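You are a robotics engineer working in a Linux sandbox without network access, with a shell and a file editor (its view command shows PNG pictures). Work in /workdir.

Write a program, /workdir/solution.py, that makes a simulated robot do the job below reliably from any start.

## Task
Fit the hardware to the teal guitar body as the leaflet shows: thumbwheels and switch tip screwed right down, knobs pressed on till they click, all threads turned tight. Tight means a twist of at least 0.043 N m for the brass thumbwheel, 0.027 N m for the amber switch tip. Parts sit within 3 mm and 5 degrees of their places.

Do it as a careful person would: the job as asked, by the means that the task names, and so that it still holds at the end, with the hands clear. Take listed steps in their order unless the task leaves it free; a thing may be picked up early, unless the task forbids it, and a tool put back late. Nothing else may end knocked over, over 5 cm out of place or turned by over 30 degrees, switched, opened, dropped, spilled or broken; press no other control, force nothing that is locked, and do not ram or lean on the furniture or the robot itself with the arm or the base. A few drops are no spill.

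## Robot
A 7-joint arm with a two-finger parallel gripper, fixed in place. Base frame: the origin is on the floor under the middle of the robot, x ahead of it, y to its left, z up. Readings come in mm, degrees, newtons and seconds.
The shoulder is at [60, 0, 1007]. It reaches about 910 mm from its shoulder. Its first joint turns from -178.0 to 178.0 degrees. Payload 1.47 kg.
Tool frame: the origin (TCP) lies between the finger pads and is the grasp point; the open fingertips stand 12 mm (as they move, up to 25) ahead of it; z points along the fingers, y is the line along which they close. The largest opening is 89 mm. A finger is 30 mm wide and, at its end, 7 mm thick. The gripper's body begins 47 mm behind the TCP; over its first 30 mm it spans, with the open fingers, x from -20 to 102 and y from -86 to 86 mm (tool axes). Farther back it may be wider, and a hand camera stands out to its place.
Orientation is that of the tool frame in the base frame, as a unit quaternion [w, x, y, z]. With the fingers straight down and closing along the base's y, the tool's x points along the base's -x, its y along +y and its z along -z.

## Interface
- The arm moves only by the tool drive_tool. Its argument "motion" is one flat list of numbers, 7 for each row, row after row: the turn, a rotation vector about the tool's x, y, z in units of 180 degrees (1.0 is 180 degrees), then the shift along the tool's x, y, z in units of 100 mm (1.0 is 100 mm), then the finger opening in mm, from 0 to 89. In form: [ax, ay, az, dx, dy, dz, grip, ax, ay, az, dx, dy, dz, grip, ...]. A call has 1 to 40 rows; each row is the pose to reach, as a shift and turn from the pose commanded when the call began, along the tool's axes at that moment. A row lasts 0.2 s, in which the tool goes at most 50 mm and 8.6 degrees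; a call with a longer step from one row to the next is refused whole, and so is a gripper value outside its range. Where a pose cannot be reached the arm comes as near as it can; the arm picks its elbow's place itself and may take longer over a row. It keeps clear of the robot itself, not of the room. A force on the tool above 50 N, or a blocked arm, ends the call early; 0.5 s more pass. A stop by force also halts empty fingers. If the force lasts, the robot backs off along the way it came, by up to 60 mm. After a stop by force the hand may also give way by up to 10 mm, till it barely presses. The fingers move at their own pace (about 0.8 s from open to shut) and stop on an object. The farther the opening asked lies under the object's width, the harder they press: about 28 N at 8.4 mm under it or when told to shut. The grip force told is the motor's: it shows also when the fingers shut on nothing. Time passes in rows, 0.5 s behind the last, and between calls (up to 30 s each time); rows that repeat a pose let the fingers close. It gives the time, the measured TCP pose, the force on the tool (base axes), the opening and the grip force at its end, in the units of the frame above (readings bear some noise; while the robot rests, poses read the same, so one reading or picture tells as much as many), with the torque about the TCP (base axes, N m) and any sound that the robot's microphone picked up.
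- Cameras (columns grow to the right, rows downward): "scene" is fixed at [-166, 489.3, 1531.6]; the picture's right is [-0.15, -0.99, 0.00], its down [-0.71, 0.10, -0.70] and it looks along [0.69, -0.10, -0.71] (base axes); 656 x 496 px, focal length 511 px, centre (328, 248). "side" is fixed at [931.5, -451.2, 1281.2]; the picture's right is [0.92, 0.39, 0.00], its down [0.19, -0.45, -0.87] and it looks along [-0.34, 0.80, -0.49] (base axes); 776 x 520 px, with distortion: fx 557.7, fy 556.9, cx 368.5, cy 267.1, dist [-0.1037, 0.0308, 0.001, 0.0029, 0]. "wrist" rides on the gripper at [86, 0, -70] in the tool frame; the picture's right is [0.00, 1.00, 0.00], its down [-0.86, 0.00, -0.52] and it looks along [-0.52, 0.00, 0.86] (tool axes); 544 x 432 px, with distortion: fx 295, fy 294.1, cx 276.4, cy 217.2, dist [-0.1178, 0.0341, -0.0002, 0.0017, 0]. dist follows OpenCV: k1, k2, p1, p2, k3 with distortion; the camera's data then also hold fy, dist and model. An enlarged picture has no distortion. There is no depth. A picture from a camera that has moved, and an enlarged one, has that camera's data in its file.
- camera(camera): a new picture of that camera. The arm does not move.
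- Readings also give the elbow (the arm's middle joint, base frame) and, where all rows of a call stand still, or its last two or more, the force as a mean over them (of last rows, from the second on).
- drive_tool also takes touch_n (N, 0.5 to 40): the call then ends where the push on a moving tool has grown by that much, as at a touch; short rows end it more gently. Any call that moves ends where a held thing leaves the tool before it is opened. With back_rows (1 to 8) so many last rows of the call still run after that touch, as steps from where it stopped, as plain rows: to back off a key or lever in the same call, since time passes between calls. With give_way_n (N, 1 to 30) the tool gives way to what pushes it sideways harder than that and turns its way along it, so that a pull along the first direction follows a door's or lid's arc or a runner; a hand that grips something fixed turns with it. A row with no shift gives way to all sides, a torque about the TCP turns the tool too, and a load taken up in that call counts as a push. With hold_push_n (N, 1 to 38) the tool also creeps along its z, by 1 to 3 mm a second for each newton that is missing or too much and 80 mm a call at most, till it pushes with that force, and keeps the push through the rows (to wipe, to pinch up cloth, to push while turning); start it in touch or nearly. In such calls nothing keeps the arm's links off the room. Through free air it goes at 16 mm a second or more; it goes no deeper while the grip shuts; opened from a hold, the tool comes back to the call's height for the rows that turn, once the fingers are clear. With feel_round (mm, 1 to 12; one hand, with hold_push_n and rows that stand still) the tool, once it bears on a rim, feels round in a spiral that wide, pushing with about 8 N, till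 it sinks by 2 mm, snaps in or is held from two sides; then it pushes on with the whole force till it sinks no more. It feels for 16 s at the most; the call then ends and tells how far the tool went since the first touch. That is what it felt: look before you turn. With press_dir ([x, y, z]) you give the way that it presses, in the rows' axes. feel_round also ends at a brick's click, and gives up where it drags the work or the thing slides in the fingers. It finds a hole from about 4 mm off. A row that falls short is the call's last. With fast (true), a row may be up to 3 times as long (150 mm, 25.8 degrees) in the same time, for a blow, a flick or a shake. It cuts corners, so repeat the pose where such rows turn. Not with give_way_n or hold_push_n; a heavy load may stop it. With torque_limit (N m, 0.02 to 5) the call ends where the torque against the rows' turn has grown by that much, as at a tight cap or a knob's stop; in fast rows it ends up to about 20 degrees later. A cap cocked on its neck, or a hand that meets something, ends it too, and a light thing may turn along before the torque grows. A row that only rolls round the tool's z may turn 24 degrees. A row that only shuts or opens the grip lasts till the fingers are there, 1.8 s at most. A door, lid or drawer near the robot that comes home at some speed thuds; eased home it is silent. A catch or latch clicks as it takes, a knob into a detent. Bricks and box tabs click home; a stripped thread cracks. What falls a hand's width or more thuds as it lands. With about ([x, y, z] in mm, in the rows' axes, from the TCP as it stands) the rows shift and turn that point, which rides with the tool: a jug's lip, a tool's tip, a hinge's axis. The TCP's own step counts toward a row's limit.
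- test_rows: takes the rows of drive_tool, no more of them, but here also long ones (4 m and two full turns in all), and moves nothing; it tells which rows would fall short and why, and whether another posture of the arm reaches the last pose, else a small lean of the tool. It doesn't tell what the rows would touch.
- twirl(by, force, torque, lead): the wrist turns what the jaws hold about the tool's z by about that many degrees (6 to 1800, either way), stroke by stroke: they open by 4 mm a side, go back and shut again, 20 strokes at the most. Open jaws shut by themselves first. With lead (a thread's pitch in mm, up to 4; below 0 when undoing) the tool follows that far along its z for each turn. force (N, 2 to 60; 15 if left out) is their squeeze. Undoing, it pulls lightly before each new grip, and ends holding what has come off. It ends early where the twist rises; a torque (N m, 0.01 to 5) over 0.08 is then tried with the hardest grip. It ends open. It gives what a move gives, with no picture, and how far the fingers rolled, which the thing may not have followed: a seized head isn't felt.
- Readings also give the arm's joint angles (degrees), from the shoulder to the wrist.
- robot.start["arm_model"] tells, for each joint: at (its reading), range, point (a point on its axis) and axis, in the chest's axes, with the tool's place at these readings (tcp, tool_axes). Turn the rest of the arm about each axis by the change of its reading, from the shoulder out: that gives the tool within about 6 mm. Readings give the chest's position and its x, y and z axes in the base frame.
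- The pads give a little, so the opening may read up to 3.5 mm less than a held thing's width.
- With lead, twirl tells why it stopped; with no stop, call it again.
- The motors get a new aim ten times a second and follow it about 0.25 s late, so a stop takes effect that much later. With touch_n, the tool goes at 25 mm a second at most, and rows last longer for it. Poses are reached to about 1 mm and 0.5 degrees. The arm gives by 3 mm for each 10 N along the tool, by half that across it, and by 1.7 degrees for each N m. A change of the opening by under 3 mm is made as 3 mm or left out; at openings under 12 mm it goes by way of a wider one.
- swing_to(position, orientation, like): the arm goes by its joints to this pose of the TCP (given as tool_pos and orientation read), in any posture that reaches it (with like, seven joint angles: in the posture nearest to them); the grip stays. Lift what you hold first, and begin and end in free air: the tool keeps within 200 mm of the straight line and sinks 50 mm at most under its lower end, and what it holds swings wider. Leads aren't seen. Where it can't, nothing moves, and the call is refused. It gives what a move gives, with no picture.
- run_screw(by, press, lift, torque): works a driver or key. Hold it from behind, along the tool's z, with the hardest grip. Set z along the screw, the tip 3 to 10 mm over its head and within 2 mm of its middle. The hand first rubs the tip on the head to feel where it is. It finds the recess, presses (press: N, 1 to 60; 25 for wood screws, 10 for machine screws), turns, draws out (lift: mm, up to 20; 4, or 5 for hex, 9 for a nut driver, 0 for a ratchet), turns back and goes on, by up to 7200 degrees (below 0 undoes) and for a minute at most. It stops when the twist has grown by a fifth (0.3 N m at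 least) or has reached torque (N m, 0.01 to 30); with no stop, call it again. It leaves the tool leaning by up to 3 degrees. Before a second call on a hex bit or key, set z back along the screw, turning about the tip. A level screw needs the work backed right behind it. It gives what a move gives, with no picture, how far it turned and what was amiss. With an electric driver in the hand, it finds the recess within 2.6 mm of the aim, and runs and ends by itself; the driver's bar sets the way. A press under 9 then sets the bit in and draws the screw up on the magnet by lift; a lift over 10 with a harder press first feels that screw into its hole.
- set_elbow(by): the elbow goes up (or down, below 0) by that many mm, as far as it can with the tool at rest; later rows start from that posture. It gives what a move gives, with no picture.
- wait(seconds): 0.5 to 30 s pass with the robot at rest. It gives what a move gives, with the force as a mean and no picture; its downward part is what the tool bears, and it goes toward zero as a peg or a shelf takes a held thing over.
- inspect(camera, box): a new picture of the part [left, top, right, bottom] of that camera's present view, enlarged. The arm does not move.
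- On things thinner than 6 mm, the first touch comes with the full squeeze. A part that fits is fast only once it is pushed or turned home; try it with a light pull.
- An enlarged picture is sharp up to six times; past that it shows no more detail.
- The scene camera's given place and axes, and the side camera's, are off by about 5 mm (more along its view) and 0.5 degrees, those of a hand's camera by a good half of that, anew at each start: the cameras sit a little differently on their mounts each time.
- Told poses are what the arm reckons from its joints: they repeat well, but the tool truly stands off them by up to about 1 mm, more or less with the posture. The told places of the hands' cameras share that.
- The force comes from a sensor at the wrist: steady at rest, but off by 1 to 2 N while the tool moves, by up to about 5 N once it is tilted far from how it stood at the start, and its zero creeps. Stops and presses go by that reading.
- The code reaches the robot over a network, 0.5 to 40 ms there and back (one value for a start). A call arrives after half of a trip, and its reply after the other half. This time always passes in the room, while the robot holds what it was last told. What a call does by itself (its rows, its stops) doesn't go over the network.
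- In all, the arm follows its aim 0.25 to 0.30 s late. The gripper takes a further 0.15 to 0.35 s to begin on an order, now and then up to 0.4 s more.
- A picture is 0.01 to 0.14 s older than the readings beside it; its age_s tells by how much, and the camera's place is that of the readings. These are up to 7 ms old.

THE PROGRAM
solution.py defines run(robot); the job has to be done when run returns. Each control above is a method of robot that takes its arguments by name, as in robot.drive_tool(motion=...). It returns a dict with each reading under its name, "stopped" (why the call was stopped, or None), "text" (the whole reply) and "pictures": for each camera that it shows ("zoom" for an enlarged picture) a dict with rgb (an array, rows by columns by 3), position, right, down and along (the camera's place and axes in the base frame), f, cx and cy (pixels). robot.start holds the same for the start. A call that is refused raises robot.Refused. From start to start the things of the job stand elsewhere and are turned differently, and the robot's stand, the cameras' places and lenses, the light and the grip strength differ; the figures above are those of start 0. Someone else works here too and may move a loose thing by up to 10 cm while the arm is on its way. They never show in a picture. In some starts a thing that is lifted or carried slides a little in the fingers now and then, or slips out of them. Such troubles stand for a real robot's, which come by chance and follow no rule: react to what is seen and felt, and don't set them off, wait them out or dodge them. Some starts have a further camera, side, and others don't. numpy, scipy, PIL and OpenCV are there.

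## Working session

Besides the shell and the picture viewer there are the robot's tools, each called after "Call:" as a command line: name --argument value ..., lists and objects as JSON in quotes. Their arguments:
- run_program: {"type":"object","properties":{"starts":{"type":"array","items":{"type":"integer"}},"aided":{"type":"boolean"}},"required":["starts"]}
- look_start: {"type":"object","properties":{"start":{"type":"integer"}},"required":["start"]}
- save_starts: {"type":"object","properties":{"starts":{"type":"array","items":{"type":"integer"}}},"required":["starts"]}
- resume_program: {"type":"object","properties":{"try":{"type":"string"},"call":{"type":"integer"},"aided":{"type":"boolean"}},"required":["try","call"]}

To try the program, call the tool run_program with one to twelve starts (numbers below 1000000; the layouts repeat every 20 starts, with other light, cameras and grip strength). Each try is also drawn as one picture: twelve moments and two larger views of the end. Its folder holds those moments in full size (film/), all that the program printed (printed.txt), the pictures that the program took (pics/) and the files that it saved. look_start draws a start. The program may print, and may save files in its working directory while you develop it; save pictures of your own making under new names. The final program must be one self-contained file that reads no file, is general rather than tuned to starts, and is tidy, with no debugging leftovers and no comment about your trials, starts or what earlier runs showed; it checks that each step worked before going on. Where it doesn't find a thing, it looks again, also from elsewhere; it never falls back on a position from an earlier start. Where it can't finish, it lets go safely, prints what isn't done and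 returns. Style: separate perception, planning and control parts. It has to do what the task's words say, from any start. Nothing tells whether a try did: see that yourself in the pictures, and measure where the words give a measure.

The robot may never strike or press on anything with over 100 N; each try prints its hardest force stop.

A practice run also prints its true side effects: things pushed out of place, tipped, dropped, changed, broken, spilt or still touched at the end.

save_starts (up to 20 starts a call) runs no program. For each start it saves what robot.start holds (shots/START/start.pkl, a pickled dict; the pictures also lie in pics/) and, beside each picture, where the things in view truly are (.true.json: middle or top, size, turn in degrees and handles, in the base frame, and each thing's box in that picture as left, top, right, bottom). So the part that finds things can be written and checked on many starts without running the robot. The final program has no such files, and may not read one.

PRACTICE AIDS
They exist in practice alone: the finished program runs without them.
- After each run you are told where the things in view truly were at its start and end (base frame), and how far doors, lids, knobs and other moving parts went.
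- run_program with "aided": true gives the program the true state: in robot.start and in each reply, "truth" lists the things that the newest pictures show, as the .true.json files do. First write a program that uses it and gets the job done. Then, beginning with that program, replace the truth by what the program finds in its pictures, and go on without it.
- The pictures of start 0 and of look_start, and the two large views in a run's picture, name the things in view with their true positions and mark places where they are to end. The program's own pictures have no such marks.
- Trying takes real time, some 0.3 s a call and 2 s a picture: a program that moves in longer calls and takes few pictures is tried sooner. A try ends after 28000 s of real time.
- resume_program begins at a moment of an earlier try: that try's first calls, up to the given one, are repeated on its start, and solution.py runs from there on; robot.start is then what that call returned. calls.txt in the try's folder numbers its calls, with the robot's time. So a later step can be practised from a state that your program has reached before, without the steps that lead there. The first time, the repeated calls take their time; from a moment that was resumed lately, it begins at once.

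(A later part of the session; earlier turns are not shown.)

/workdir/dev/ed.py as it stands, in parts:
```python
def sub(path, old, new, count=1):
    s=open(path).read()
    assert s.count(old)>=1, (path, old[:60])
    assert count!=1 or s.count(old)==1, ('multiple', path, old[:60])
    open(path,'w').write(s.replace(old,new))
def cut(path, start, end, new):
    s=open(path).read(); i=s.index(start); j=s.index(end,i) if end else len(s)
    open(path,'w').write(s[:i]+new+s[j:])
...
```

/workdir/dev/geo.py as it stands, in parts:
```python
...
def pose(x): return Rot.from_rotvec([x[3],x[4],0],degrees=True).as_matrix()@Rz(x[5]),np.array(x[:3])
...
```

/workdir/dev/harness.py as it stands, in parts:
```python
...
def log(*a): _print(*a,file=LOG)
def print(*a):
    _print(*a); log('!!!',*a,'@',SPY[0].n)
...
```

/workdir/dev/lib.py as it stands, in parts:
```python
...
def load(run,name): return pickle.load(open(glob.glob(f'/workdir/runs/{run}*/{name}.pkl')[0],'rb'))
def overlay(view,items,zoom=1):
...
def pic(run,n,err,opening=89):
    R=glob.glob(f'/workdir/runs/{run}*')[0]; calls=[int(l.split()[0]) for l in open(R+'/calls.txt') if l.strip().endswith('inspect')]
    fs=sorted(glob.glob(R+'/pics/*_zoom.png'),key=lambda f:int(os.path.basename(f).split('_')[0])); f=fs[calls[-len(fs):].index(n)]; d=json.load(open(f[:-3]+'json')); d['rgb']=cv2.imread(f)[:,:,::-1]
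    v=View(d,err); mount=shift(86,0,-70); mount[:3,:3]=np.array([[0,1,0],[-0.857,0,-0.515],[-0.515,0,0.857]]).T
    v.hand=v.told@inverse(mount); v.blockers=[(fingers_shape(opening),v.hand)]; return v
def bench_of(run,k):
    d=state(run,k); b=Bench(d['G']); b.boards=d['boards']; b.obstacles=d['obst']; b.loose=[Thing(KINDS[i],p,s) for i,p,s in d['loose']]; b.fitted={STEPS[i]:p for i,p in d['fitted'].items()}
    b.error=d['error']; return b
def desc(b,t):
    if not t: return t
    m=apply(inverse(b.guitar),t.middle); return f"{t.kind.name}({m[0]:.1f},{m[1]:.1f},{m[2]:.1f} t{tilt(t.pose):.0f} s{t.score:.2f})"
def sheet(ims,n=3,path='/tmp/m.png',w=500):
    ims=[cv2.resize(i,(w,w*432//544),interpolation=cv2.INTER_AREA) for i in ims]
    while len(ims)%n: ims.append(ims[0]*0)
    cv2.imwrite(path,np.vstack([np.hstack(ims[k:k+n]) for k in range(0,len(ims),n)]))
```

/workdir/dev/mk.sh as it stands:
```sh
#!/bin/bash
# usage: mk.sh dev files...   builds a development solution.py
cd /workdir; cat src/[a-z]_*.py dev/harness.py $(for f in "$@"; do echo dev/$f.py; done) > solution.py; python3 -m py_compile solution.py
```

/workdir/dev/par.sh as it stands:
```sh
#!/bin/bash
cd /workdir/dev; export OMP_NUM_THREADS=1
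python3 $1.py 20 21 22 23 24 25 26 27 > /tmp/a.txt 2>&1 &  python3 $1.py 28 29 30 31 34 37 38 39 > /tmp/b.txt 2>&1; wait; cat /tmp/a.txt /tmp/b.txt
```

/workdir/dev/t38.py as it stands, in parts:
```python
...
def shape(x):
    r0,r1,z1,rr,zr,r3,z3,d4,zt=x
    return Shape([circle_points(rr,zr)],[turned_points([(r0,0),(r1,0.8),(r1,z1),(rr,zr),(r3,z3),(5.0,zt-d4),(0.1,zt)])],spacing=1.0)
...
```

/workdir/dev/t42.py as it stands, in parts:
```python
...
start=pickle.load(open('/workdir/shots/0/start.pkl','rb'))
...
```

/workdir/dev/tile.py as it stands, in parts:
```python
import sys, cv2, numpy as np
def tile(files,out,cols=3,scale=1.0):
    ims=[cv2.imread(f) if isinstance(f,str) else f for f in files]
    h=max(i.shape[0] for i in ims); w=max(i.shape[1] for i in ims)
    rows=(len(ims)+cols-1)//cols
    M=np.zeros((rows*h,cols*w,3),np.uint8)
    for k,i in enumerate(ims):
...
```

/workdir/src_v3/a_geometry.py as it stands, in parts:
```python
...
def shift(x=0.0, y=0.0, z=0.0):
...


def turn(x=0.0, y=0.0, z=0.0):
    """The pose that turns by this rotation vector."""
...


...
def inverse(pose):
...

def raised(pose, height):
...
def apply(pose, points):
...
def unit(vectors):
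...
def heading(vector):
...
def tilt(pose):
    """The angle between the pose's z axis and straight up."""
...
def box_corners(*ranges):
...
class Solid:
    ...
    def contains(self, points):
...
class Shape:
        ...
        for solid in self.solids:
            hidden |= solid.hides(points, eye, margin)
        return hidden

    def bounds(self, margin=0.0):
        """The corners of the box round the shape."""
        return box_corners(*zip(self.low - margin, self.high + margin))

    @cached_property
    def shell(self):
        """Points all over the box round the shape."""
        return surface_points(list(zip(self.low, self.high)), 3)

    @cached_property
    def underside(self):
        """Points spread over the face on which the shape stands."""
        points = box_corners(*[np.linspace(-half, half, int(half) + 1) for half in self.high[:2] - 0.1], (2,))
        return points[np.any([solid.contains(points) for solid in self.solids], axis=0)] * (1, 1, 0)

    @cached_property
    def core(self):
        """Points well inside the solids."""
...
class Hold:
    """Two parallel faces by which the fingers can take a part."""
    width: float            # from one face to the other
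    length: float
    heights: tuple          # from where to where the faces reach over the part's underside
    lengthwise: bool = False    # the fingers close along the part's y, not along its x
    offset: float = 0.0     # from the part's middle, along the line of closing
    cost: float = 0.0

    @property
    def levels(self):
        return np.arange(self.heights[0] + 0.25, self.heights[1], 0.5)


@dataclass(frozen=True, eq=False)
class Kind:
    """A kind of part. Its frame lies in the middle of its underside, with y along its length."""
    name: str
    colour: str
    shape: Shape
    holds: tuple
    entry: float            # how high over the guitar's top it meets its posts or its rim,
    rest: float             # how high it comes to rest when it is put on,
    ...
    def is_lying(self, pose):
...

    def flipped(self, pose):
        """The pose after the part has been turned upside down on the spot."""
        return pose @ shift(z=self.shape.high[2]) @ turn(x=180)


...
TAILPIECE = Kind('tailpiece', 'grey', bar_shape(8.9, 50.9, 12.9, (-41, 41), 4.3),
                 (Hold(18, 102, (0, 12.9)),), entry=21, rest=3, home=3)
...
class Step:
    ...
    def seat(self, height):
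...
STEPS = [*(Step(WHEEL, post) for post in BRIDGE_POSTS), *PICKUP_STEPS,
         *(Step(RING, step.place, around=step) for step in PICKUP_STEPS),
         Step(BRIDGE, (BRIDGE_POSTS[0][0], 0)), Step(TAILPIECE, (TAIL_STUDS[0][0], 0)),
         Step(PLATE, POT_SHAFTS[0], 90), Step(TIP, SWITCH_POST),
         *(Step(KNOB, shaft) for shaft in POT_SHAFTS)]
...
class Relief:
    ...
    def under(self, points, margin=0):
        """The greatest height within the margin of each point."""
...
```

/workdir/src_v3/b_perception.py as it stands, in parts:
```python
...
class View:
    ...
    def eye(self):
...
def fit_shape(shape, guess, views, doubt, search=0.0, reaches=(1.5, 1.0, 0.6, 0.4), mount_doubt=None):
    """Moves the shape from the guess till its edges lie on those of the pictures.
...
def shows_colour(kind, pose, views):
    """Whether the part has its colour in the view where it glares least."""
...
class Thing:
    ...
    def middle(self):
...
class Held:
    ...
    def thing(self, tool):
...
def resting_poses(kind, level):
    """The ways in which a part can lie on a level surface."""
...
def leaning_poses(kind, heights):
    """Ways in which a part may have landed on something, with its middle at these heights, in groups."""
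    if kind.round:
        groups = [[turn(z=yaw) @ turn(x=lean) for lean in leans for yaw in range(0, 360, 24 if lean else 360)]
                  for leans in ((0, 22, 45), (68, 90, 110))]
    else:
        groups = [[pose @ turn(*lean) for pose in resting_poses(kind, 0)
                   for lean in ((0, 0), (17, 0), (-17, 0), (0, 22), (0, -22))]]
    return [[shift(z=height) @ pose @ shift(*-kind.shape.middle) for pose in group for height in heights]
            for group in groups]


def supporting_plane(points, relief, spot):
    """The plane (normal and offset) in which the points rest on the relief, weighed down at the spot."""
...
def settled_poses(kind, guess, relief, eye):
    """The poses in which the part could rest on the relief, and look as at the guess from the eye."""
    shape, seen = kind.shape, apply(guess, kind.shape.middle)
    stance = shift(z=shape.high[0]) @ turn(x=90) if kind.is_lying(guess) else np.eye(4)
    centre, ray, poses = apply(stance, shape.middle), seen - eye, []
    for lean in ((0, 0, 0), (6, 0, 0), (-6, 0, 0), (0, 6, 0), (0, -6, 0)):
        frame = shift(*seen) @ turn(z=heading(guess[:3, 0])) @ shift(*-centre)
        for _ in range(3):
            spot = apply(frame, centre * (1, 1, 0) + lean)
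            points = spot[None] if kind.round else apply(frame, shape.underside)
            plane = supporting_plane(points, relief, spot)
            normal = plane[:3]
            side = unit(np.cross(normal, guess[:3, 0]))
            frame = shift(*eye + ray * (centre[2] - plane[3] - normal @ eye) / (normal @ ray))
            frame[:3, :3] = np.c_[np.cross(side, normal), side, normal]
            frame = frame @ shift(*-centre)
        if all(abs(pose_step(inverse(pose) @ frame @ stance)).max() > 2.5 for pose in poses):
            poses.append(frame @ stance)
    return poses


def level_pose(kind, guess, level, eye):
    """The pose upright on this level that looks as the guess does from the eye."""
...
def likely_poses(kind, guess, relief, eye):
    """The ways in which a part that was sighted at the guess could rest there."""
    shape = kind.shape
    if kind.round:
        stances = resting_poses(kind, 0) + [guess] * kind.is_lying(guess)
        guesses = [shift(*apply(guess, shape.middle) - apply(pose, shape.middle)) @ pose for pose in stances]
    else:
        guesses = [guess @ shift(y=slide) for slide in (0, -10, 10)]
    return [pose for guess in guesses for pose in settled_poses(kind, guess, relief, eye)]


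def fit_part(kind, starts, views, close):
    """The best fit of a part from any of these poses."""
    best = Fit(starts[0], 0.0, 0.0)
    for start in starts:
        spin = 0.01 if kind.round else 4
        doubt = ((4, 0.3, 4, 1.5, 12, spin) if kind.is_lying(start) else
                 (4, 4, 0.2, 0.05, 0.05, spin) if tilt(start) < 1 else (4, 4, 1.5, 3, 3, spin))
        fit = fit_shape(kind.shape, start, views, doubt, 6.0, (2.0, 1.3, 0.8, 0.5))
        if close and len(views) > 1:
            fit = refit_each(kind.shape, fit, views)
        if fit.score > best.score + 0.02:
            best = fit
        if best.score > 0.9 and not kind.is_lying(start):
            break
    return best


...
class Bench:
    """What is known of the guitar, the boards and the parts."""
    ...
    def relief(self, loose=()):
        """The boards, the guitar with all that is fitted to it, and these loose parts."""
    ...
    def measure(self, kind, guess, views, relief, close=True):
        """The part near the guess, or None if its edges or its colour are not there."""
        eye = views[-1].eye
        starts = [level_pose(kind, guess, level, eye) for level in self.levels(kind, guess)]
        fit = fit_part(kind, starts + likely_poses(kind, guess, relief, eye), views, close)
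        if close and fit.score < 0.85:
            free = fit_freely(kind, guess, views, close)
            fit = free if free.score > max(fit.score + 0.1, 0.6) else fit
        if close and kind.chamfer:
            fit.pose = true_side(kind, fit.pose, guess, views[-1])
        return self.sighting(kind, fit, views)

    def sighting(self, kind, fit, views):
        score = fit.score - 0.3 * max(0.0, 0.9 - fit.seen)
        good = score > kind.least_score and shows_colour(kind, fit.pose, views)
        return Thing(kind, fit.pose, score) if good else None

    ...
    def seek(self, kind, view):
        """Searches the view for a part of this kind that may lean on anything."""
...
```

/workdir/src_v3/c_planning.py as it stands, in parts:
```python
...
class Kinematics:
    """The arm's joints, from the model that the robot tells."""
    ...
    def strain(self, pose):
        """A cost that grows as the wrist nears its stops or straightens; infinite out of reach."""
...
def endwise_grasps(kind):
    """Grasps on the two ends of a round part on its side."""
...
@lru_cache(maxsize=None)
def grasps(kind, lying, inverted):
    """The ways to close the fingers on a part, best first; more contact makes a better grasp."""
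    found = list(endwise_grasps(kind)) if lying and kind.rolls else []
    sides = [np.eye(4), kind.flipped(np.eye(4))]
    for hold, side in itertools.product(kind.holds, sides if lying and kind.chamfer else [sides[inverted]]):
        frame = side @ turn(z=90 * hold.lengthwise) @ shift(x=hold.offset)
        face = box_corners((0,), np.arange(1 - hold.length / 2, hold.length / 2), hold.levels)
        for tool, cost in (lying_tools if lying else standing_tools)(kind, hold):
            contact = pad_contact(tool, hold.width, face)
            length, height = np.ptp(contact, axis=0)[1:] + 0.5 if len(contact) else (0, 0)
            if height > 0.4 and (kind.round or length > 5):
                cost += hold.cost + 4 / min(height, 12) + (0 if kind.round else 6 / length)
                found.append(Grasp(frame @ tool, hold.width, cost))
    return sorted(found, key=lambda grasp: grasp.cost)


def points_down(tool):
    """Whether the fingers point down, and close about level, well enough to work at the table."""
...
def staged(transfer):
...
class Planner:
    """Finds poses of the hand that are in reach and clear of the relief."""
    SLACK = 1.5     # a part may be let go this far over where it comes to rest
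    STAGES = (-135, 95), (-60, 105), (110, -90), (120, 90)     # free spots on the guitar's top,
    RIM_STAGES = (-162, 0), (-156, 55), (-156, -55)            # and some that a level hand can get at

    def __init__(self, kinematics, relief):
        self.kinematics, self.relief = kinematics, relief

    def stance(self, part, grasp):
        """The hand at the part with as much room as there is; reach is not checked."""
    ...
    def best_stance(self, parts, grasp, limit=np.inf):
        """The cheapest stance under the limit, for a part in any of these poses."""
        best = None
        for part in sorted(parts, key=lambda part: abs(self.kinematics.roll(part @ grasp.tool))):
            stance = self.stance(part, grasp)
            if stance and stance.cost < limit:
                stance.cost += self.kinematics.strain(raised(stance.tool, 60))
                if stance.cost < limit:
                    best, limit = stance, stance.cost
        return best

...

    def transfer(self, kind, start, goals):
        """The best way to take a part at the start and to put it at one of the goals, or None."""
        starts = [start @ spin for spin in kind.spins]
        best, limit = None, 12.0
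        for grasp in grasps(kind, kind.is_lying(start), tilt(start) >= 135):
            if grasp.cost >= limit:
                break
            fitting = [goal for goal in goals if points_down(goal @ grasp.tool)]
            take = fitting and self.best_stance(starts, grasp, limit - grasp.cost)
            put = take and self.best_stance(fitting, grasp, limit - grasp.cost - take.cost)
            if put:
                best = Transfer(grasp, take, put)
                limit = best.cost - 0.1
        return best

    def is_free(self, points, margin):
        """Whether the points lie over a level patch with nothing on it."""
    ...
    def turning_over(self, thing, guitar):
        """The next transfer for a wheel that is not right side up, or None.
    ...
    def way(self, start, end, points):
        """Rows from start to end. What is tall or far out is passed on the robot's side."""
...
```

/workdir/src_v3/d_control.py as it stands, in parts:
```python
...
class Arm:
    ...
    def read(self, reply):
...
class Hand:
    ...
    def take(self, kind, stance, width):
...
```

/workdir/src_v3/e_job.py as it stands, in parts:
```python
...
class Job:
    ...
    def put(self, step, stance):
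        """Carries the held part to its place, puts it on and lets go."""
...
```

View /tmp/m.png

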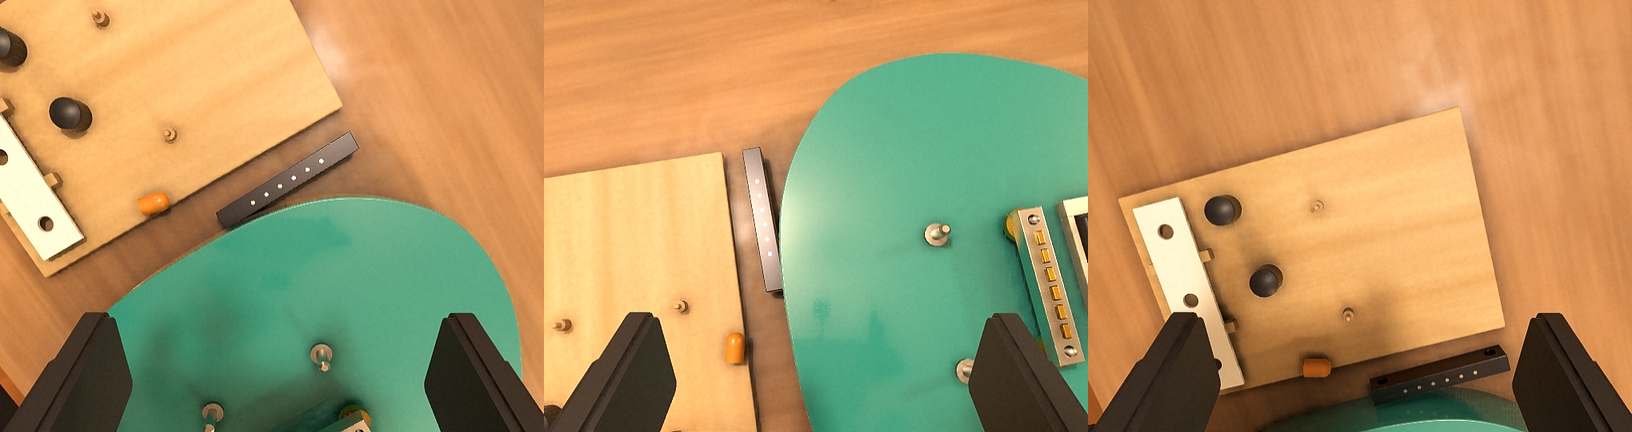

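```bash
cd /workdir && cat > dev/t45.py <<'E'
import glob,re,collections
C=collections.Counter(); rows=[]
for f in sorted(glob.glob('/workdir/runs/0[12-9]*/log.txt')):
    L=open(f).read().split('\n'); cur=None
    for i,l in enumerate(L):
        if l.startswith('====='): cur=l.split()[1:3]
        if l.startswith('!!!') and 'slipped' in l and 'Trying' in l:
            name={'thumbwheel':'thumbw','black':'pickup','gold':'pickup','pickup':'ring','bridge':'bridge','tailpiece':'tailpi','control':'plate','switch':'tip','knob':'knob'}[cur[0]]
            T=[x for x in L[i:i+40] if x.startswith('   [T]')][:4]
            ts=[int(t) for x in T for n,t in re.findall(r"(\S+) -?\d+,-?\d+,-?\d+ y-?\d+ t(\d+)",x) if n==name]
            t=max(ts,default=-1); k='inj' if 'injected' in l else 'real'
            C[name,k,'?' if t<0 else 'flat' if t<10 else 'lean' if t<60 else 'side' if t<120 else 'over']+=1
            if t>=60 and name not in('tip','knob','thumbw'): print(f.split('/')[-2],name,t,l)
for k in sorted(C): print(k,C[k],end='; ')
E
python3 dev/t45.py; cat dev/harness.py | head -90
```

```text
031_start73 tailpi 90 !!! Trying again: the part slipped out of the fingers. @ 254
('bridge', 'inj', 'flat') 2; ('bridge', 'real', 'flat') 3; ('knob', 'inj', 'flat') 1; ('knob', 'inj', 'lean') 1; ('knob', 'inj', 'side') 1; ('knob', 'real', 'flat') 1; ('pickup', 'inj', 'flat') 3; ('pickup', 'inj', 'lean') 1; ('pickup', 'real', '?') 1; ('plate', 'inj', 'flat') 2; ('plate', 'real', 'flat') 2; ('plate', 'real', 'lean') 1; ('ring', 'inj', 'flat') 2; ('ring', 'inj', 'lean') 2; ('ring', 'real', 'lean') 2; ('tailpi', 'inj', 'flat') 1; ('tailpi', 'inj', 'lean') 1; ('tailpi', 'real', 'flat') 2; ('tailpi', 'real', 'side') 1; ('thumbw', 'inj', 'flat') 5; ('thumbw', 'inj', 'over') 3; ('thumbw', 'inj',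 'side') 1; ('thumbw', 'real', 'flat') 1; ('tip', 'inj', 'side') 2; ('tip', 'real', 'flat') 1; 

# ---------------- development harness (not part of the final program)
import pickle, time, sys, os, traceback
np.set_printoptions(suppress=True,precision=2,linewidth=170)
SKIP=('mean force',"joints allow a turn about the tool's z of",'time','tool_pos','orientation','force','ft_torque','gripper_width','finger_force','joint angles','elbow','chest position','chest axes')
LOG=open('log.txt','w',buffering=1)
_print=print
def log(*a): _print(*a,file=LOG)
def print(*a):
    _print(*a); log('!!!',*a,'@',SPY[0].n)
def truth_text(truth):
    things=truth['things'] if isinstance(truth,dict) else truth
    try: return ' | '.join(f"{t['name'].split()[-1][:6]} {','.join(str(round(c)) for c in t['centre'])} y{t.get('yaw',0):.0f} t{t.get('tilt',0)}" for t in things if 'centre' in t)
    except Exception: return str(truth)[:3000]
class Spy:
    def __init__(s,robot): s.r=robot; s.start=robot.start; s.Refused=robot.Refused; s.n=0; s.truth=robot.start.get('truth')
    def __getattr__(s,name):
        def call(**kw):
            s.n+=1
            r=getattr(s.r,name)(**kw)
            if r.get('truth'): s.truth=r['truth']; log('   [T]',s.n,truth_text(s.truth))
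            if 'tool_pos' in r and name not in('inspect','camera'):
                k={a:(b if a!='motion' else f'{len(b)//7}r g{b[-1]:.1f}') for a,b in kw.items() if a not in('position','orientation','like','press_dir','seconds')}
                extra=[l.split('; the commanded')[0].replace('the force on the tool changed by as much as was asked','touch') for l in r['text'].split('\n') if l.split(':')[0] not in SKIP]
                log(f"   [{s.n}] {name[:5]} {' '.join(f'{a}={round(b,2)}' if a!='motion' else b for a,b in k.items())} t{r['time']} p{r['tool_pos']} F{r['force']} T{r['ft_torque'][2]} w{r['gripper_width']}/{r['finger_force']} q{np.round(r['joint angles']).astype(int).tolist()}".replace(', ',','),extra or '')
            return r
        return call
def overlay(view,items):
    im=view.image[:,:,::-1].astype(np.uint8).copy()
    for shape,pose in items:
        m=visible_edges(shape,pose,view)
        if m is None: continue
        m=match_edges(m,0.5)
        ok=m.found&(abs(m.misfit(pose))<0.5+0.2*m.scale)
        for u,o in zip(view.project(apply(pose,m.points)),ok):
            cv2.circle(im,(int(u[0]*16),int(u[1]*16)),14,(255,0,255) if o else (255,255,0),-1,cv2.LINE_AA,4)
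    return im
SPY=[None]; JOB=[None]
def show(tag,views,item):
    items=[] if not item else [(item.kind.shape,item.pose)] if isinstance(item,Thing) else [item]
    for k,v in enumerate(views): cv2.imwrite(f'o{SPY[0].n:04d}_{tag}{k}.jpg',overlay(v,items),[1,90])
def _thing(t):
    G=JOB[0].bench.guitar; m=apply(inverse(G),t.middle); s=f"{t.kind.name.split()[-1][:5]}{t.kind.colour[0]*('pickup'==t.kind.name.split()[-1])}({m[0]:.1f},{m[1]:.1f},{m[2]:.1f} t{tilt(t.pose):.0f} s{t.score:.2f})"
    return s
Thing.__repr__=_thing
Bench.__repr__=lambda b:' '.join(map(repr,b.loose))
def _transfer(r):
    kin=JOB[0].kinematics; lo=apply(r.grasp.tool,box_corners((-15,15),(0,),(fingertip_reach(r.grasp.width),)))[:,2].min()
    return f"{'STAGED '*r.staged}w{r.grasp.width:.0f} f{lo:.1f} c{r.cost:.1f} o{r.take.opening}/{r.put.opening} p{np.degrees(np.arcsin(r.take.tool[2,0])):.0f}/{np.degrees(np.arcsin(r.put.tool[2,0])):.0f} r{kin.roll(r.take.tool):.0f}/{kin.roll(r.put.tool):.0f} at {r.take.tool[:3,3]}"
Transfer.__repr__=_transfer
_init=Job.__init__
def _job_init(self,robot): _init(self,robot); JOB[0]=self
Job.__init__=_job_init
_do=Job.do
def _job_do(self,step):
    b=self.bench
    pickle.dump(dict(n=SPY[0].n,G=b.guitar,boards=b.boards,obst=b.obstacles,loose=[(KINDS.index(t.kind),t.pose,t.score) for t in b.loose],fitted={STEPS.index(s):p for s,p in b.fitted.items()},error=self.camera.error,aim=self.arm.aim,grip=self.arm.grip),open(f'state{STEPS.index(step)}.pkl','wb'))
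    log('STATE',STEPS.index(step),'call',SPY[0].n,'cpu',round(time.process_time()))
    return _do(self,step)
Job.do=_job_do
_run=run
def run(robot):
    SPY[0]=Spy(robot)
    try: _run(SPY[0])
    except Exception: print(traceback.format_exc())
    log('cpu',round(time.process_time()))
def resume(robot,path,steps):
    r=SPY[0]=Spy(robot); d=pickle.load(open(path,'rb')); r.n=d['n']-1
    r.start=dict(r.start); r.start['pictures']=dict(r.start.get('pictures') or {},**r.camera(camera='wrist')['pictures'])
    r.start.setdefault('arm_model',pickle.load(open('/workdir/shots/0/start.pkl','rb'))['arm_model']); r.start['pictures'].setdefault('scene',None)
    j=Job(r); b=j.bench=Bench(d['G']); b.boards=d['boards']; b.obstacles=d['obst']; b.loose=[Thing(KINDS[k],p,s) for k,p,s in d['loose']]; b.fitted={STEPS[k]:p for k,p in d['fitted'].items()}
    j.camera.error=d['error']; j.arm.aim=d['aim']; j.arm.grip=d['grip']; j.done=set(b.fitted)
    try:
        for k in steps: j.do(STEPS[k])
    except Exception: print(traceback.format_exc())
    return j
```

```bash
cd /workdir && sed -n '/^class Hand/,/^class Camera/p' src/d_control.py | grep -v '#dev' | sed -n 1,95p; cat dev/ed.py
```

```text
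class Hand:
    """What the fingers do: take, put on, let go, screw and press."""
    SQUEEZE = 6.0       # how far under a part's width the fingers are sent
    STAND_OFF = 50.0

    def __init__(self, arm):
        self.arm = arm
        self.clear = 89.0   # how far the fingers have room to open

    def stand_off(self, tool):
        return shift(*way_up(tool) * self.STAND_OFF) @ tool

    def reach(self, tool):
        """Goes down round a part. Returns whether nothing stopped the fingers well before."""
        arm = self.arm
        arm.tare()
        if not arm.move(tool, stride=4, rest=1, touch_n=4):
            if np.linalg.norm((arm.pose - tool)[:3, 3]) > 2.5:
                return False
            arm.move(raised(arm.aim, 0.7), rest=1)
        return True

    def close(self, width, extra=0.0):
        arm = self.arm
        arm.set_grip(width - self.SQUEEZE - extra)
        if arm.squeeze < 8:
            arm.wait()
        if arm.squeeze < 8 or abs(arm.opening - width) > 4.5:
            raise Setback('the fingers did not close on the part as they should')

    def take(self, kind, stance, width):
        arm = self.arm
        self.close(width)
        arm.held = Held(kind, inverse(arm.pose) @ stance.part, width, stance)
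        self.lift()

    def lift(self):
        """Draws the held part up, unless it is stuck and would take the guitar along."""
        arm = self.arm
        start = arm.aim
        for height in (7, 16):
            arm.move(shift(*way_up(start) * height) @ start, stride=4, rest=2)
            if arm.load[2] < -7:
                arm.move(start, stride=3, rest=2)
                self.let_go()
                raise Setback('the part is stuck')

    def let_go(self):
        arm = self.arm
        arm.held = None
        arm.set_grip(self.clear)
        arm.move(self.stand_off(arm.aim), stride=15, rest=1)

    def sink(self, level):
        """Lowers the tool toward the level while it gives way; returns the height that is left."""
        arm = self.arm
        for count in range(5):
            before = arm.pose[2, 3]
            arm.move(raised(arm.eased(), level - 2.5 - arm.aim[2, 3]), stride=2, touch_n=5)
            arm.wait()
            if arm.pose[2, 3] < level or count and before - arm.pose[2, 3] < 0.5:
                break
        return arm.pose[2, 3] - level

    def feel(self):
        """Searches for the way in with a part that stands on a rim or a post."""
        arm = self.arm
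        arm.follow([arm.aim] * 3, hold_push_n=8, feel_round=4, press_dir=(-arm.aim[2, :3]).tolist())

    def push(self):
        """Pushes a part that has entered, and lets its guides lead the hand."""
        arm = self.arm
        arm.follow([arm.aim] * 8, hold_push_n=8, give_way_n=1, press_dir=(-arm.aim[2, :3]).tolist())

    def rub(self):
        """Circles a little under a light load, so that a part slips off a ledge."""
        arm = self.arm
        part = arm.aim @ arm.held.pose
        middle = shift(*part[:3, 3] + (0, 0, (arm.load[2] - 3) * arm.GIVE_ALONG))
        rows = [middle @ turn(z=twist) @ shift(*offset) @ shift(*-part[:3, 3]) @ arm.aim
                for twist in (0.6, -0.6) for offset in circle_points(1.2, 0, count=8)]
        arm.follow(rows + [middle @ shift(*-part[:3, 3]) @ arm.aim] * 2)

    def put_on(self, tool, depth, slack):
        """Lowers the held part by the depth to this pose of the tool, and helps it on if it catches.

        Returns the height that is left. Up to the slack, it needs no help.
        """
        arm = self.arm
        above = raised(tool, depth + 3)
        arm.move(above, stride=10, rest=2)
        arm.settle(above)
        arm.tare()
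        left = self.sink(tool[2, 3])
        remedies = ((self.rub, self.push) if left < 3.5 else
def sub(path, old, new, count=1):
    s=open(path).read()
    assert s.count(old)>=1, (path, old[:60])
    assert count!=1 or s.count(old)==1, ('multiple', path, old[:60])
    open(path,'w').write(s.replace(old,new))
def cut(path, start, end, new):
    s=open(path).read(); i=s.index(start); j=s.index(end,i) if end else len(s)
    open(path,'w').write(s[:i]+new+s[j:])
A,B,C,D,E=[f'/workdir/src/{n}.py' for n in ('a_geometry','b_perception','c_planning','d_control','e_job')]
```

```bash
cd /workdir && diff -rq src src_v3; cat > /tmp/e.py <<'E'
exec(open('/workdir/dev/ed.py').read())
# geometry
sub(A,'''    @cached_property
    def underside(self):
        """Points spread over the face on which the shape stands."""
        points = box_corners(*[np.linspace(-half, half, int(half) + 1) for half in self.high[:2] - 0.1], (2,))
        return points[np.any([solid.contains(points) for solid in self.solids], axis=0)] * (1, 1, 0)
''','''    def underside(self, lay):
        """Points spread over the face on which the shape stands, in this pose on the level 0."""
        halves = apply(lay, self.bounds()).max(0)[:2] - 0.1
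        points = box_corners(*[np.linspace(-half, half, int(half) + 1) for half in halves], (3.6,))
        inside = [solid.contains(apply(inverse(lay), points)) for solid in self.solids]
        return points[np.any(inside, axis=0)] * (1, 1, 0)
''')
sub(A,'''@dataclass(frozen=True, eq=False)
class Kind:''','''LAY_TURNS = turn(), turn(x=180), turn(y=90), turn(y=-90), turn(x=90), turn(x=-90)
UPRIGHT, UPSIDE_DOWN, SIDES, ENDS = 0, 1, (2, 3), (4, 5)


@dataclass(frozen=True, eq=False)
class Kind:''')
sub(A,'''    @property
    def least_score(self):''','''    @property
    def tumbles(self):
        """Whether it is a block that can rest on any of its six faces."""
        return not self.round and self.shape.high[2] > 10

    @cached_property
    def lays(self):
        """Its poses on the level 0: upright, upside down, on either side and on either end."""
        poses = [pose @ shift(*-self.shape.middle) for pose in LAY_TURNS]
        return [raised(pose, -apply(pose, self.shape.bounds())[:, 2].min()) for pose in poses]

    @property
    def least_score(self):''')
sub(A,'''    def flipped(self, pose):''','''    def lay(self, pose):
        """The number of the lay that is nearest to the pose."""
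        if self.tumbles:
            return int(np.argmax([pose[2, :3] @ lay[2, :3] for lay in self.lays]))
        return ENDS[0] if self.is_lying(pose) else UPSIDE_DOWN if tilt(pose) > 90 else UPRIGHT

    def holds_in(self, lay):
        """The holds that it offers in a lay, in the frame of the floor."""
        if lay == UPRIGHT or not self.tumbles:
            return self.holds
        x, y, z = np.ptp(apply(self.lays[lay], self.shape.bounds()), axis=0)
        return [hold for hold in (Hold(x, y, (0, z)), Hold(y, x, (0, z), lengthwise=True)) if hold.width < 80]

    def flipped(self, pose):''')
# perception
sub(B,'''    stance = shift(z=shape.high[0]) @ turn(x=90) if kind.is_lying(guess) else np.eye(4)
    centre, ray, poses = apply(stance, shape.middle), seen - eye, []
    for lean in ((0, 0, 0), (6, 0, 0), (-6, 0, 0), (0, 6, 0), (0, -6, 0)):
        frame = shift(*seen) @ turn(z=heading(guess[:3, 0])) @ shift(*-centre)
        for _ in range(3):
            spot = apply(frame, centre * (1, 1, 0) + lean)
            points = spot[None] if kind.round else apply(frame, shape.underside)
            plane = supporting_plane(points, relief, spot)
            normal = plane[:3]
            side = unit(np.cross(normal, guess[:3, 0]))
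''','''    stance = kind.lays[kind.lay(guess)]
    centre, ray, poses = apply(stance, shape.middle), seen - eye, []
    across, underside = guess[:3, :3] @ stance[0, :3], shape.underside(stance)
    for lean in ((0, 0, 0), (6, 0, 0), (-6, 0, 0), (0, 6, 0), (0, -6, 0)):
        frame = shift(*seen) @ turn(z=heading(across)) @ shift(*-centre)
        for _ in range(3):
            spot = apply(frame, centre * (1, 1, 0) + lean)
            points = spot[None] if kind.round else apply(frame, underside)
            plane = supporting_plane(points, relief, spot)
            normal = plane[:3]
            side = unit(np.cross(normal, across))
''')
sub(B,'''        guesses = [guess @ shift(y=slide) for slide in (0, -10, 10)]
''','''        guesses = [guess @ shift(y=slide) for slide in (0, -10, 10)]
        guesses += [kind.flipped(guess)] * (kind.lay(guess) != UPRIGHT)
''')
sub(B,'''        spin = 0.01 if kind.round else 4
        doubt = ((4, 0.3, 4, 1.5, 12, spin) if kind.is_lying(start) else
                 (4, 4, 0.2, 0.05, 0.05, spin) if tilt(start) < 1 else (4, 4, 1.5, 3, 3, spin))
        fit = fit_shape(kind.shape, start, views, doubt, 6.0, (2.0, 1.3, 0.8, 0.5))
''','''        lay, spin = kind.lays[kind.lay(start)], 0.01 if kind.round else 4
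        doubt = ((4, 4, 0.3, 1.5, spin, 12) if kind.is_lying(start) else
                 (4, 4, 0.2, 0.05, 0.05, spin) if tilt(start @ inverse(lay)) < 1 else (4, 4, 1.5, 3, 3, spin))
        doubt = np.reshape(doubt, (2, 3)) @ abs(lay[:3, :3])
        fit = fit_shape(kind.shape, start, views, doubt.ravel(), 6.0, (2.0, 1.3, 0.8, 0.5))
''')
sub(B,'''        groups = [[pose @ turn(*lean) for pose in resting_poses(kind, 0)
                   for lean in ((0, 0), (17, 0), (-17, 0), (0, 22), (0, -22))]]
''','''        leans = [((0, 0), (17, 0), (-17, 0), (0, 22), (0, -22)), ((35, 0), (-35, 0), (0, 45), (0, -45))]
        leans += [((0, 68), (0, -68), (0, 90), (0, -90)), ((0, 180),)] * kind.tumbles
        groups = [[pose @ turn(*lean) for pose in resting_poses(kind, 0) for lean in group] for group in leans]
''')
sub(B,'''        starts = [level_pose(kind, guess, level, eye) for level in self.levels(kind, guess)]
''','''        levels = self.levels(kind, guess) if kind.round or kind.lay(guess) == UPRIGHT else ()
        starts = [level_pose(kind, guess, level, eye) for level in levels]
''')
# planning
sub(C,'''def grasps(kind, lying, inverted):
    """The ways to close the fingers on a part, best first; more contact makes a better grasp."""
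    found = list(endwise_grasps(kind)) if lying and kind.rolls else []
    sides = [np.eye(4), kind.flipped(np.eye(4))]
    for hold, side in itertools.product(kind.holds, sides if lying and kind.chamfer else [sides[inverted]]):
        frame = side @ turn(z=90 * hold.lengthwise) @ shift(x=hold.offset)
''','''def grasps(kind, lay):
    """The ways to close the fingers on a part in this lay, best first; more contact makes a better grasp."""
    lying = kind.round and lay in ENDS
    found = list(endwise_grasps(kind)) if lying and kind.rolls else []
    sides = [lay] if not lying else [UPRIGHT, UPSIDE_DOWN] if kind.chamfer else [UPRIGHT]
    for hold, side in itertools.product(kind.holds_in(lay), sides):
        frame = inverse(kind.lays[side]) @ turn(z=90 * hold.lengthwise) @ shift(x=hold.offset)
''')
sub(C,'''        starts = [start @ spin for spin in kind.spins]
        best, limit = None, 12.0
        for grasp in grasps(kind, kind.is_lying(start), tilt(start) >= 135):
''','''        lay = kind.lay(start)
        starts = [start @ spin for spin in kind.spins]
        if kind.tumbles:
            starts = [start @ inverse(kind.lays[lay]) @ spin @ kind.lays[lay] for spin in kind.spins]
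        best, limit = None, 12.0
        for grasp in grasps(kind, lay):
''')
E
echo
```

```text
(no output)
```

```bash
cd /workdir && python3 - <<'E'
s=open('/tmp/e.py').read()
s=s.replace("(3.6,))","(2,))")
i=s.index("    def holds_in(self, lay):"); j=s.index("    def flipped(self, pose):''')",i)
s=s[:i]+s[j:]
s=s[:s.index("# planning")]+'''
sub(C,"""def grasps(kind, lying, inverted):
    \\"\\"\\"The ways to close the fingers on a part, best first; more contact makes a better grasp.\\"\\"\\"
    found = list(endwise_grasps(kind)) if lying and kind.rolls else []
    sides = [np.eye(4), kind.flipped(np.eye(4))]
    for hold, side in itertools.product(kind.holds, sides if lying and kind.chamfer else [sides[inverted]]):
        frame = side @ turn(z=90 * hold.lengthwise) @ shift(x=hold.offset)
""","""def grasps(kind, lay):
    \\"\\"\\"The ways to close the fingers on a part in this lay, best first; more contact makes a better grasp.\\"\\"\\"
    lying, holds, lays = kind.round and lay in ENDS, kind.holds, [lay]
    if lay in SIDES:
        holds, lays = [Hold(kind.shape.high[2], holds[0].length, (0, holds[0].width))], SIDES
    if lay in ENDS:
        lays = [UPRIGHT] + [UPSIDE_DOWN] * bool(kind.chamfer)
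    found = list(endwise_grasps(kind)) if lying and kind.rolls else []
    for hold, floor in itertools.product(holds, lays):
        frame = inverse(kind.lays[floor]) @ turn(z=90 * hold.lengthwise) @ shift(x=hold.offset)
""")
sub(C,"grasps(kind, kind.is_lying(start), tilt(start) >= 135)","grasps(kind, kind.lay(start))")
sub(C,"""    def route(self, thing, seat, guitar):""","""    def righting(self, thing, guitar):
        \\"\\"\\"The next transfer for a block that is not right side up, or None.

        It is stood on end, and then laid down the right way. First it is laid where there is room, if need be.
        \\"\\"\\"
        kind, lay = thing.kind, thing.kind.lay(thing.pose)
        places = [guitar @ shift(*spot) @ turn(z=yaw) for spot in self.STAGES for yaw in range(0, 360, 30)]
        for following in [UPRIGHT] if lay in ENDS else [ENDS[0], lay]:
            poses = [place @ kind.lays[following] for place in places]
            goals = [goal for pose in poses if self.is_free(apply(pose, kind.shape.shell), 6)
                     for goal in self.goals(kind, pose)]
            transfer = self.transfer(kind, thing.pose, goals)
            if transfer:
                return transfer
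        return None

    def route(self, thing, seat, guitar):""")
sub(C,"""            return staged(self.turning_over(thing, guitar))
""","""            return staged(self.turning_over(thing, guitar))
        if kind.tumbles and kind.lay(thing.pose) != UPRIGHT:
            return staged(self.righting(thing, guitar))
""")
'''
exec(s)
E
cd dev && cat > t46.py <<'E'
from lib import *
b=bench_of('031_start73',7); b.loose=[t for t in b.loose if t.kind is not TAILPIECE]
log=lambda *a:a[0]=='   seek' and a[2] and print('  ',desc(b,a[1]),desc(b,a[2]))
ims=[]
for n in (258,260,266):
    v=pic('031_start73',n,b.error); b.loose=[t for t in b.loose if t.kind is not TAILPIECE]
    t0=time.time(); b.seek(TAILPIECE,v); print(n,round(time.time()-t0,1),[desc(b,t) for t in b.loose if t.kind is TAILPIECE])
    ims.append(overlay(v,[(t.kind.shape,t.pose) for t in b.loose if t.kind is TAILPIECE]))
sheet(ims,w=544)
kin=Kinematics(pickle.load(open('/workdir/shots/0/start.pkl','rb')))
t=b.best(TAILPIECE); b.loose.remove(t)
for k in range(4):
    t0=time.time(); r=Planner(kin,b.relief(b.loose)).route(t,b.guitar@STEPS[7].seat(3),b.guitar)
    print(r and (r.staged,round(r.cost,1),r.grasp.width,round(180-tilt(r.take.tool)),round(180-tilt(r.put.tool)),desc(b,Thing(t.kind,r.put.part))),round(time.time()-t0,1))
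    if not r or not r.staged: break
    t=Thing(t.kind,raised(r.put.part,-1.5))
E
python3 t46.py
```

```text
Traceback (most recent call last):
  File "/workdir/dev/t46.py", line 7, in <module>
    t0=time.time(); b.seek(TAILPIECE,v); print(n,round(time.time()-t0,1),[desc(b,t) for t in b.loose if t.kind is TAILPIECE])
                    ~~~~~~^^^^^^^^^^^^^
  File "/workdir/src/b_perception.py", line 729, in seek
    groups = leaning_poses(kind, heights) if region.any() else ()
             ~~~~~~~~~~~~~^^^^^^^^^^^^^^^
  File "/workdir/src/b_perception.py", line 445, in leaning_poses
    leans += [((0, 68), (0, -68), (0, 90), (0, -90)), ((0, 180),)] * kind.tumbles
             ~~~~~~~~~~~~~~~~~~~~~~~~~~~~~~~~~~~~~~~~~~~~~~~~~~~~~~^~~~~~~~~~~~~~
TypeError: can't multiply sequence by non-int of type 'numpy.bool'
```

```bash
cd /workdir && sed -i 's/return not self.round and self.shape.high\[2\] > 10/return bool(not self.round and self.shape.high[2] > 10)/' src/a_geometry.py && cd dev && python3 t46.py
```

```text
258 18.8 ['tailpiece(-206.5,79.2,-33.1 t90 s0.91)', 'tailpiece(-223.5,68.9,-29.9 t148 s0.53)']
260 17.2 ['tailpiece(-207.4,85.9,-38.4 t83 s0.74)', 'tailpiece(-222.9,63.4,-39.4 t160 s0.66)']
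266 11.2 ['tailpiece(-207.1,80.1,-33.1 t90 s0.91)', 'tailpiece(-142.0,45.4,-128.0 t124 s0.66)']
(True, np.float64(2.6), np.float64(12.9), 0, 0, 'tailpiece(120.0,90.0,10.4 t90 s1.00)') 0.5
(True, np.float64(2.9), np.float64(12.9), 30, 60, 'tailpiece(120.0,90.0,52.4 t90 s1.00)') 1.7
None 0.1
```

```bash
cd /workdir/dev && cat > t47.py <<'E'
from lib import *
b=bench_of('031_start73',7); b.loose=[t for t in b.loose if t.kind is not TAILPIECE]
kin=Kinematics(pickle.load(open('/workdir/shots/0/start.pkl','rb')))
P=Planner(kin,b.relief(b.loose)); kind=TAILPIECE
pose=b.guitar@shift(120,90)@kind.lays[4]
G=grasps(kind,kind.lay(pose)); print(kind.lay(pose),len(G),sum(points_down(pose@g.tool) for g in G), sum(bool(P.stance(pose,g)) for g in G))
for yaw in range(0,180,30):
    pose=b.guitar@shift(120,90)@turn(z=yaw)@kind.lays[4]
    print(yaw,[int(P.is_free(apply(b.guitar@shift(*s)@turn(z=yaw),kind.shape.shell),6)) for s in P.STAGES],P.righting(Thing(kind,pose),b.guitar) is not None, min([P.kinematics.strain(raised(s.tool,60)) for g in G for p in (pose,pose@turn(z=180)) for s in [P.stance(p,g)] if s],default=None))
E
python3 t47.py
```

```text
4 384 167 155
0 [1, 1, 0, 0] True 1.2210488412337626
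30 [0, 1, 0, 0] True 0.3223846098098716
60 [0, 1, 1, 0] True 0.20809961466152854
90 [1, 1, 1, 1] True 0.10573975768642518
120 [1, 1, 0, 1] False None
150 [1, 1, 0, 0] False None
```

```bash
cd /workdir && python3 - <<'E'
exec(open('/workdir/dev/ed.py').read())
sub(C,"for spot in self.STAGES for yaw in range(0, 360, 30)]\n        for following","for spot in self.STAGES for yaw in range(-90, 91, 30)]\n        for following")
sub(B,"""        good = score > kind.least_score and shows_colour(kind, fit.pose, views)
""","""        sunk = apply(fit.pose, kind.shape.middle)[2] < self.table - 4
        good = score > kind.least_score and not sunk and shows_colour(kind, fit.pose, views)
""")
E
cd dev && cat > t48.py <<'E'
from lib import *
kin=Kinematics(pickle.load(open('/workdir/shots/0/start.pkl','rb')))
for s in map(int,sys.argv[1:]):
    G,boards,L=pickle.load(open(f'/tmp/bench{s}.pkl','rb')); out=[]
    for k,spot in ((2,(260,20)),(3,(260,-20)),(6,(-220,70)),(7,(-220,-70))):
      for lay in (1,2,3):
        b=Bench(G); b.boards=boards; b.fitted={st:st.seat(st.kind.home) for st in STEPS[:k]}; st=STEPS[k]
        P=Planner(kin,b.relief()); pose=G@shift(*spot,0)@turn(z=37*(k<4)*lay); pose[2,3]=P.relief.under(apply(pose@st.kind.lays[lay],st.kind.shape.shell)).max(); t=Thing(st.kind,pose@st.kind.lays[lay]); w=''; t0=time.time()
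        for n in range(6):
            r=P.route(t,G@st.seat(st.kind.rest),G)
            if not r: w+='X'; break
            if not r.staged: break
            t=Thing(t.kind,raised(r.put.part,-1.5)); w+=str(t.kind.lay(t.pose))+'!'*int(r.cost>6)
        out.append(f'{lay}>{w}')
    print(s,' '.join(out),flush=True)
E
./par.sh t48
```

```text
20 1>50 2>40 3>40 1>50 2>40 3>40 1>1!40 2>5!0 3>5!0 1>4!0 2>40 3>40
21 1>50 2>40 3>40 1>50 2>40 3>40 1>4X 2>50 3>50 1>4!X 2>40 3>40
22 1>50 2>40 3>40 1>50 2>40 3>40 1>1!40 2>5!0 3>5!0 1>4!0 2>50 3>50
23 1>50 2>40 3>40 1>50 2>40 3>40 1>1!40 2>5!0 3>5!0 1>4!0 2>40 3>40
24 1>50 2>40 3>40 1>50 2>40 3>40 1>5!0 2>5!0 3>5!0 1>5!0 2>40 3>40
25 1>50 2>40 3>40 1>50 2>40 3>40 1>5!0 2>5!0 3>5!0 1>4!0 2>40 3>40
26 1>50 2>40 3>50 1>50 2>40 3>50 1>5!0 2>5!0 3>5!0 1>4!0 2>40 3>40
27 1>50 2>40 3>40 1>50 2>40 3>40 1>5!0 2>5!0 3>5!0 1>4!0 2>40 3>40
28 1>50 2>40 3>40 1>50 2>40 3>40 1>5!0 2>5!0 3>5!0 1>4!0 2>40 3>40
29 1>50 2>40 3>40 1>50 2>40 3>40 1>1!40 2>5!0 3>5!0 1>4!0 2>50 3>50
30 1>50 2>40 3>40 1>50 2>40 3>40 1>1!40 2>5!0 3>5!0 1>4!0 2>40 3>40
31 1>50 2>40 3>40 1>50 2>40 3>40 1>40 2>50 3>50 1>4!0 2>40 3>40
34 1>50 2>40 3>50 1>50 2>40 3>40 1>4!0 2>50 3>5!0 1>4!0 2>40 3>40
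37 1>50 2>40 3>40 1>50 2>40 3>40 1>5!0 2>5!0 3>5!0 1>4!0 2>40 3>40
38 1>50 2>40 3>40 1>50 2>40 3>40 1>1!40 2>5!0 3>5!0 1>4!0 2>40 3>40
39 1>50 2>40 3>40 1>50 2>40 3>40 1>5!0 2>5!0 3>5!0 1>4!0 2>40 3>40
```

```bash
cd /workdir && python3 - <<'E'
exec(open('/workdir/dev/ed.py').read())
cut(C,"    def righting(self, thing, guitar):","    def route(self, thing, seat, guitar):",'''    def laying(self, kind, start, lay, guitar, limit=COST_LIMIT):
        """The transfer of a block into this lay on the guitar's top; onto its end only if it can go on from there."""
        poses = [guitar @ shift(*spot) @ turn(z=yaw) @ kind.lays[lay]
                 for spot in self.STAGES for yaw in range(-90, 91, 30)]
        goals = [goal for pose in poses if self.is_free(apply(pose, kind.shape.shell), 6)
                 and (lay not in ENDS or self.laying(kind, pose, UPRIGHT, guitar, 5))
                 for goal in self.goals(kind, pose)]
        return self.transfer(kind, start, goals, limit)

    def righting(self, thing, guitar):
        """The next transfer for a block that is not right side up, or None.

        It is stood on end, and then laid down the right way. First it is laid where there is room, if need be.
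        """
        kind, lay = thing.kind, thing.kind.lay(thing.pose)
        if lay in ENDS:
            return self.laying(kind, thing.pose, UPRIGHT, guitar)
        limit = 5 if thing.middle[2] < guitar[2, 3] else self.COST_LIMIT
        return self.laying(kind, thing.pose, ENDS[0], guitar, limit) or self.laying(kind, thing.pose, lay, guitar)

''')
sub(C,"    def transfer(self, kind, start, goals):","    def transfer(self, kind, start, goals, limit=COST_LIMIT):")
sub(C,"        best, limit = None, 12.0\n","        best = None\n")
sub(C,"    SLACK = 1.5     # a part","    COST_LIMIT = 12.0\n    SLACK = 1.5     # a part")
E
cd dev; (time python3 t48.py 21 > /tmp/a.txt) 2>&1 | grep real & python3 t48.py 24 > /tmp/b.txt; wait; cat /tmp/a.txt /tmp/b.txt
cd ..; echo "031_start73 254 7 [7]" >> dev/cases.txt; dev/mk.sh r
```

```text
real	5m22.755s
21 1>50 2>40 3>40 1>50 2>40 3>40 1>140 2>250 3>350 1>140 2>250 3>350
24 1>50 2>40 3>40 1>50 2>40 3>40 1>140 2>250 3>350 1>140 2>250 3>350
```

Call:
resume_program --try "031_start73" --call 254 --aided true

```text
start 73: the program ran to its end; ended at 675 s after 101 calls; force stops 0; side effects: none; picture: runs/032_start73/film.png
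truly, at the start (base frame, mm): teal guitar body middle [414.0, -6.0, 773.0], turned -91.0 degrees; black bridge pickup middle [506.0, -275.0, 761.0], turned -83.0 degrees; cream pickup ring middle [370.0, -310.0, 752.0], turned -90.0 degrees; gold neck pickup middle [474.0, -354.0, 761.0], turned -157.0 degrees; cream pickup ring middle [339.0, -413.0, 752.0], turned -6.0 degrees; six-saddle bridge middle [489.0, 317.0, 755.0], turned -2.0 degrees; black tailpiece middle [535.0, 315.0, 754.0], turned -2.0 degrees; white control plate middle [343.0, 322.0, 757.0], turned -92.0 degrees; brass thumbwheel middle [446.0, 359.0, 757.0], turned -92.0 degrees; black dome knob middle [386.0, 375.0, 757.0], turned 77.0 degrees; brass thumbwheel middle [443.0, 279.0, 757.0], turned -92.0 degrees; black dome knob middle [397.0, 320.0, 757.0], turned -92.0 degrees; amber switch tip middle [411.0, 248.0, 754.0], turned 157.0 degrees; hardware board middle [433.0, 319.0, 750.0], turned -92.0 degrees; guitar hardware leaflet middle [810.0, -43.0, 873.0], turned -75.0 degrees
truly, at the end (base frame, mm): teal guitar body middle [395.0, -32.0, 773.0], turned -90.0 degrees; black bridge pickup middle [396.0, -17.0, 783.0], turned -90.0 degrees; cream pickup ring middle [397.0, -17.0, 786.0], turned -90.0 degrees; gold neck pickup middle [396.0, -102.0, 783.0], turned -90.0 degrees; cream pickup ring middle [397.0, -102.0, 786.0], turned 90.0 degrees; six-saddle bridge middle [396.0, 35.0, 798.0], turned -90.0 degrees; black tailpiece middle [396.0, 85.0, 791.0], turned 90.0 degrees; white control plate middle [342.0, 323.0, 757.0], turned -92.0 degrees; brass thumbwheel middle [432.0, 34.0, 789.0], turned -122.0 degrees; black dome knob middle [385.0, 375.0, 757.0], turned 77.0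 degrees; brass thumbwheel middle [358.0, 34.0, 789.0], turned -105.0 degrees; black dome knob middle [396.0, 321.0, 757.0], turned -92.0 degrees; amber switch tip middle [410.0, 247.0, 754.0], turned -110.0 degrees; hardware board middle [432.0, 320.0, 750.0], turned -92.0 degrees
Trying again: the fingers cannot get at the tailpiece.
Trying again: the fingers cannot get at the tailpiece.
```

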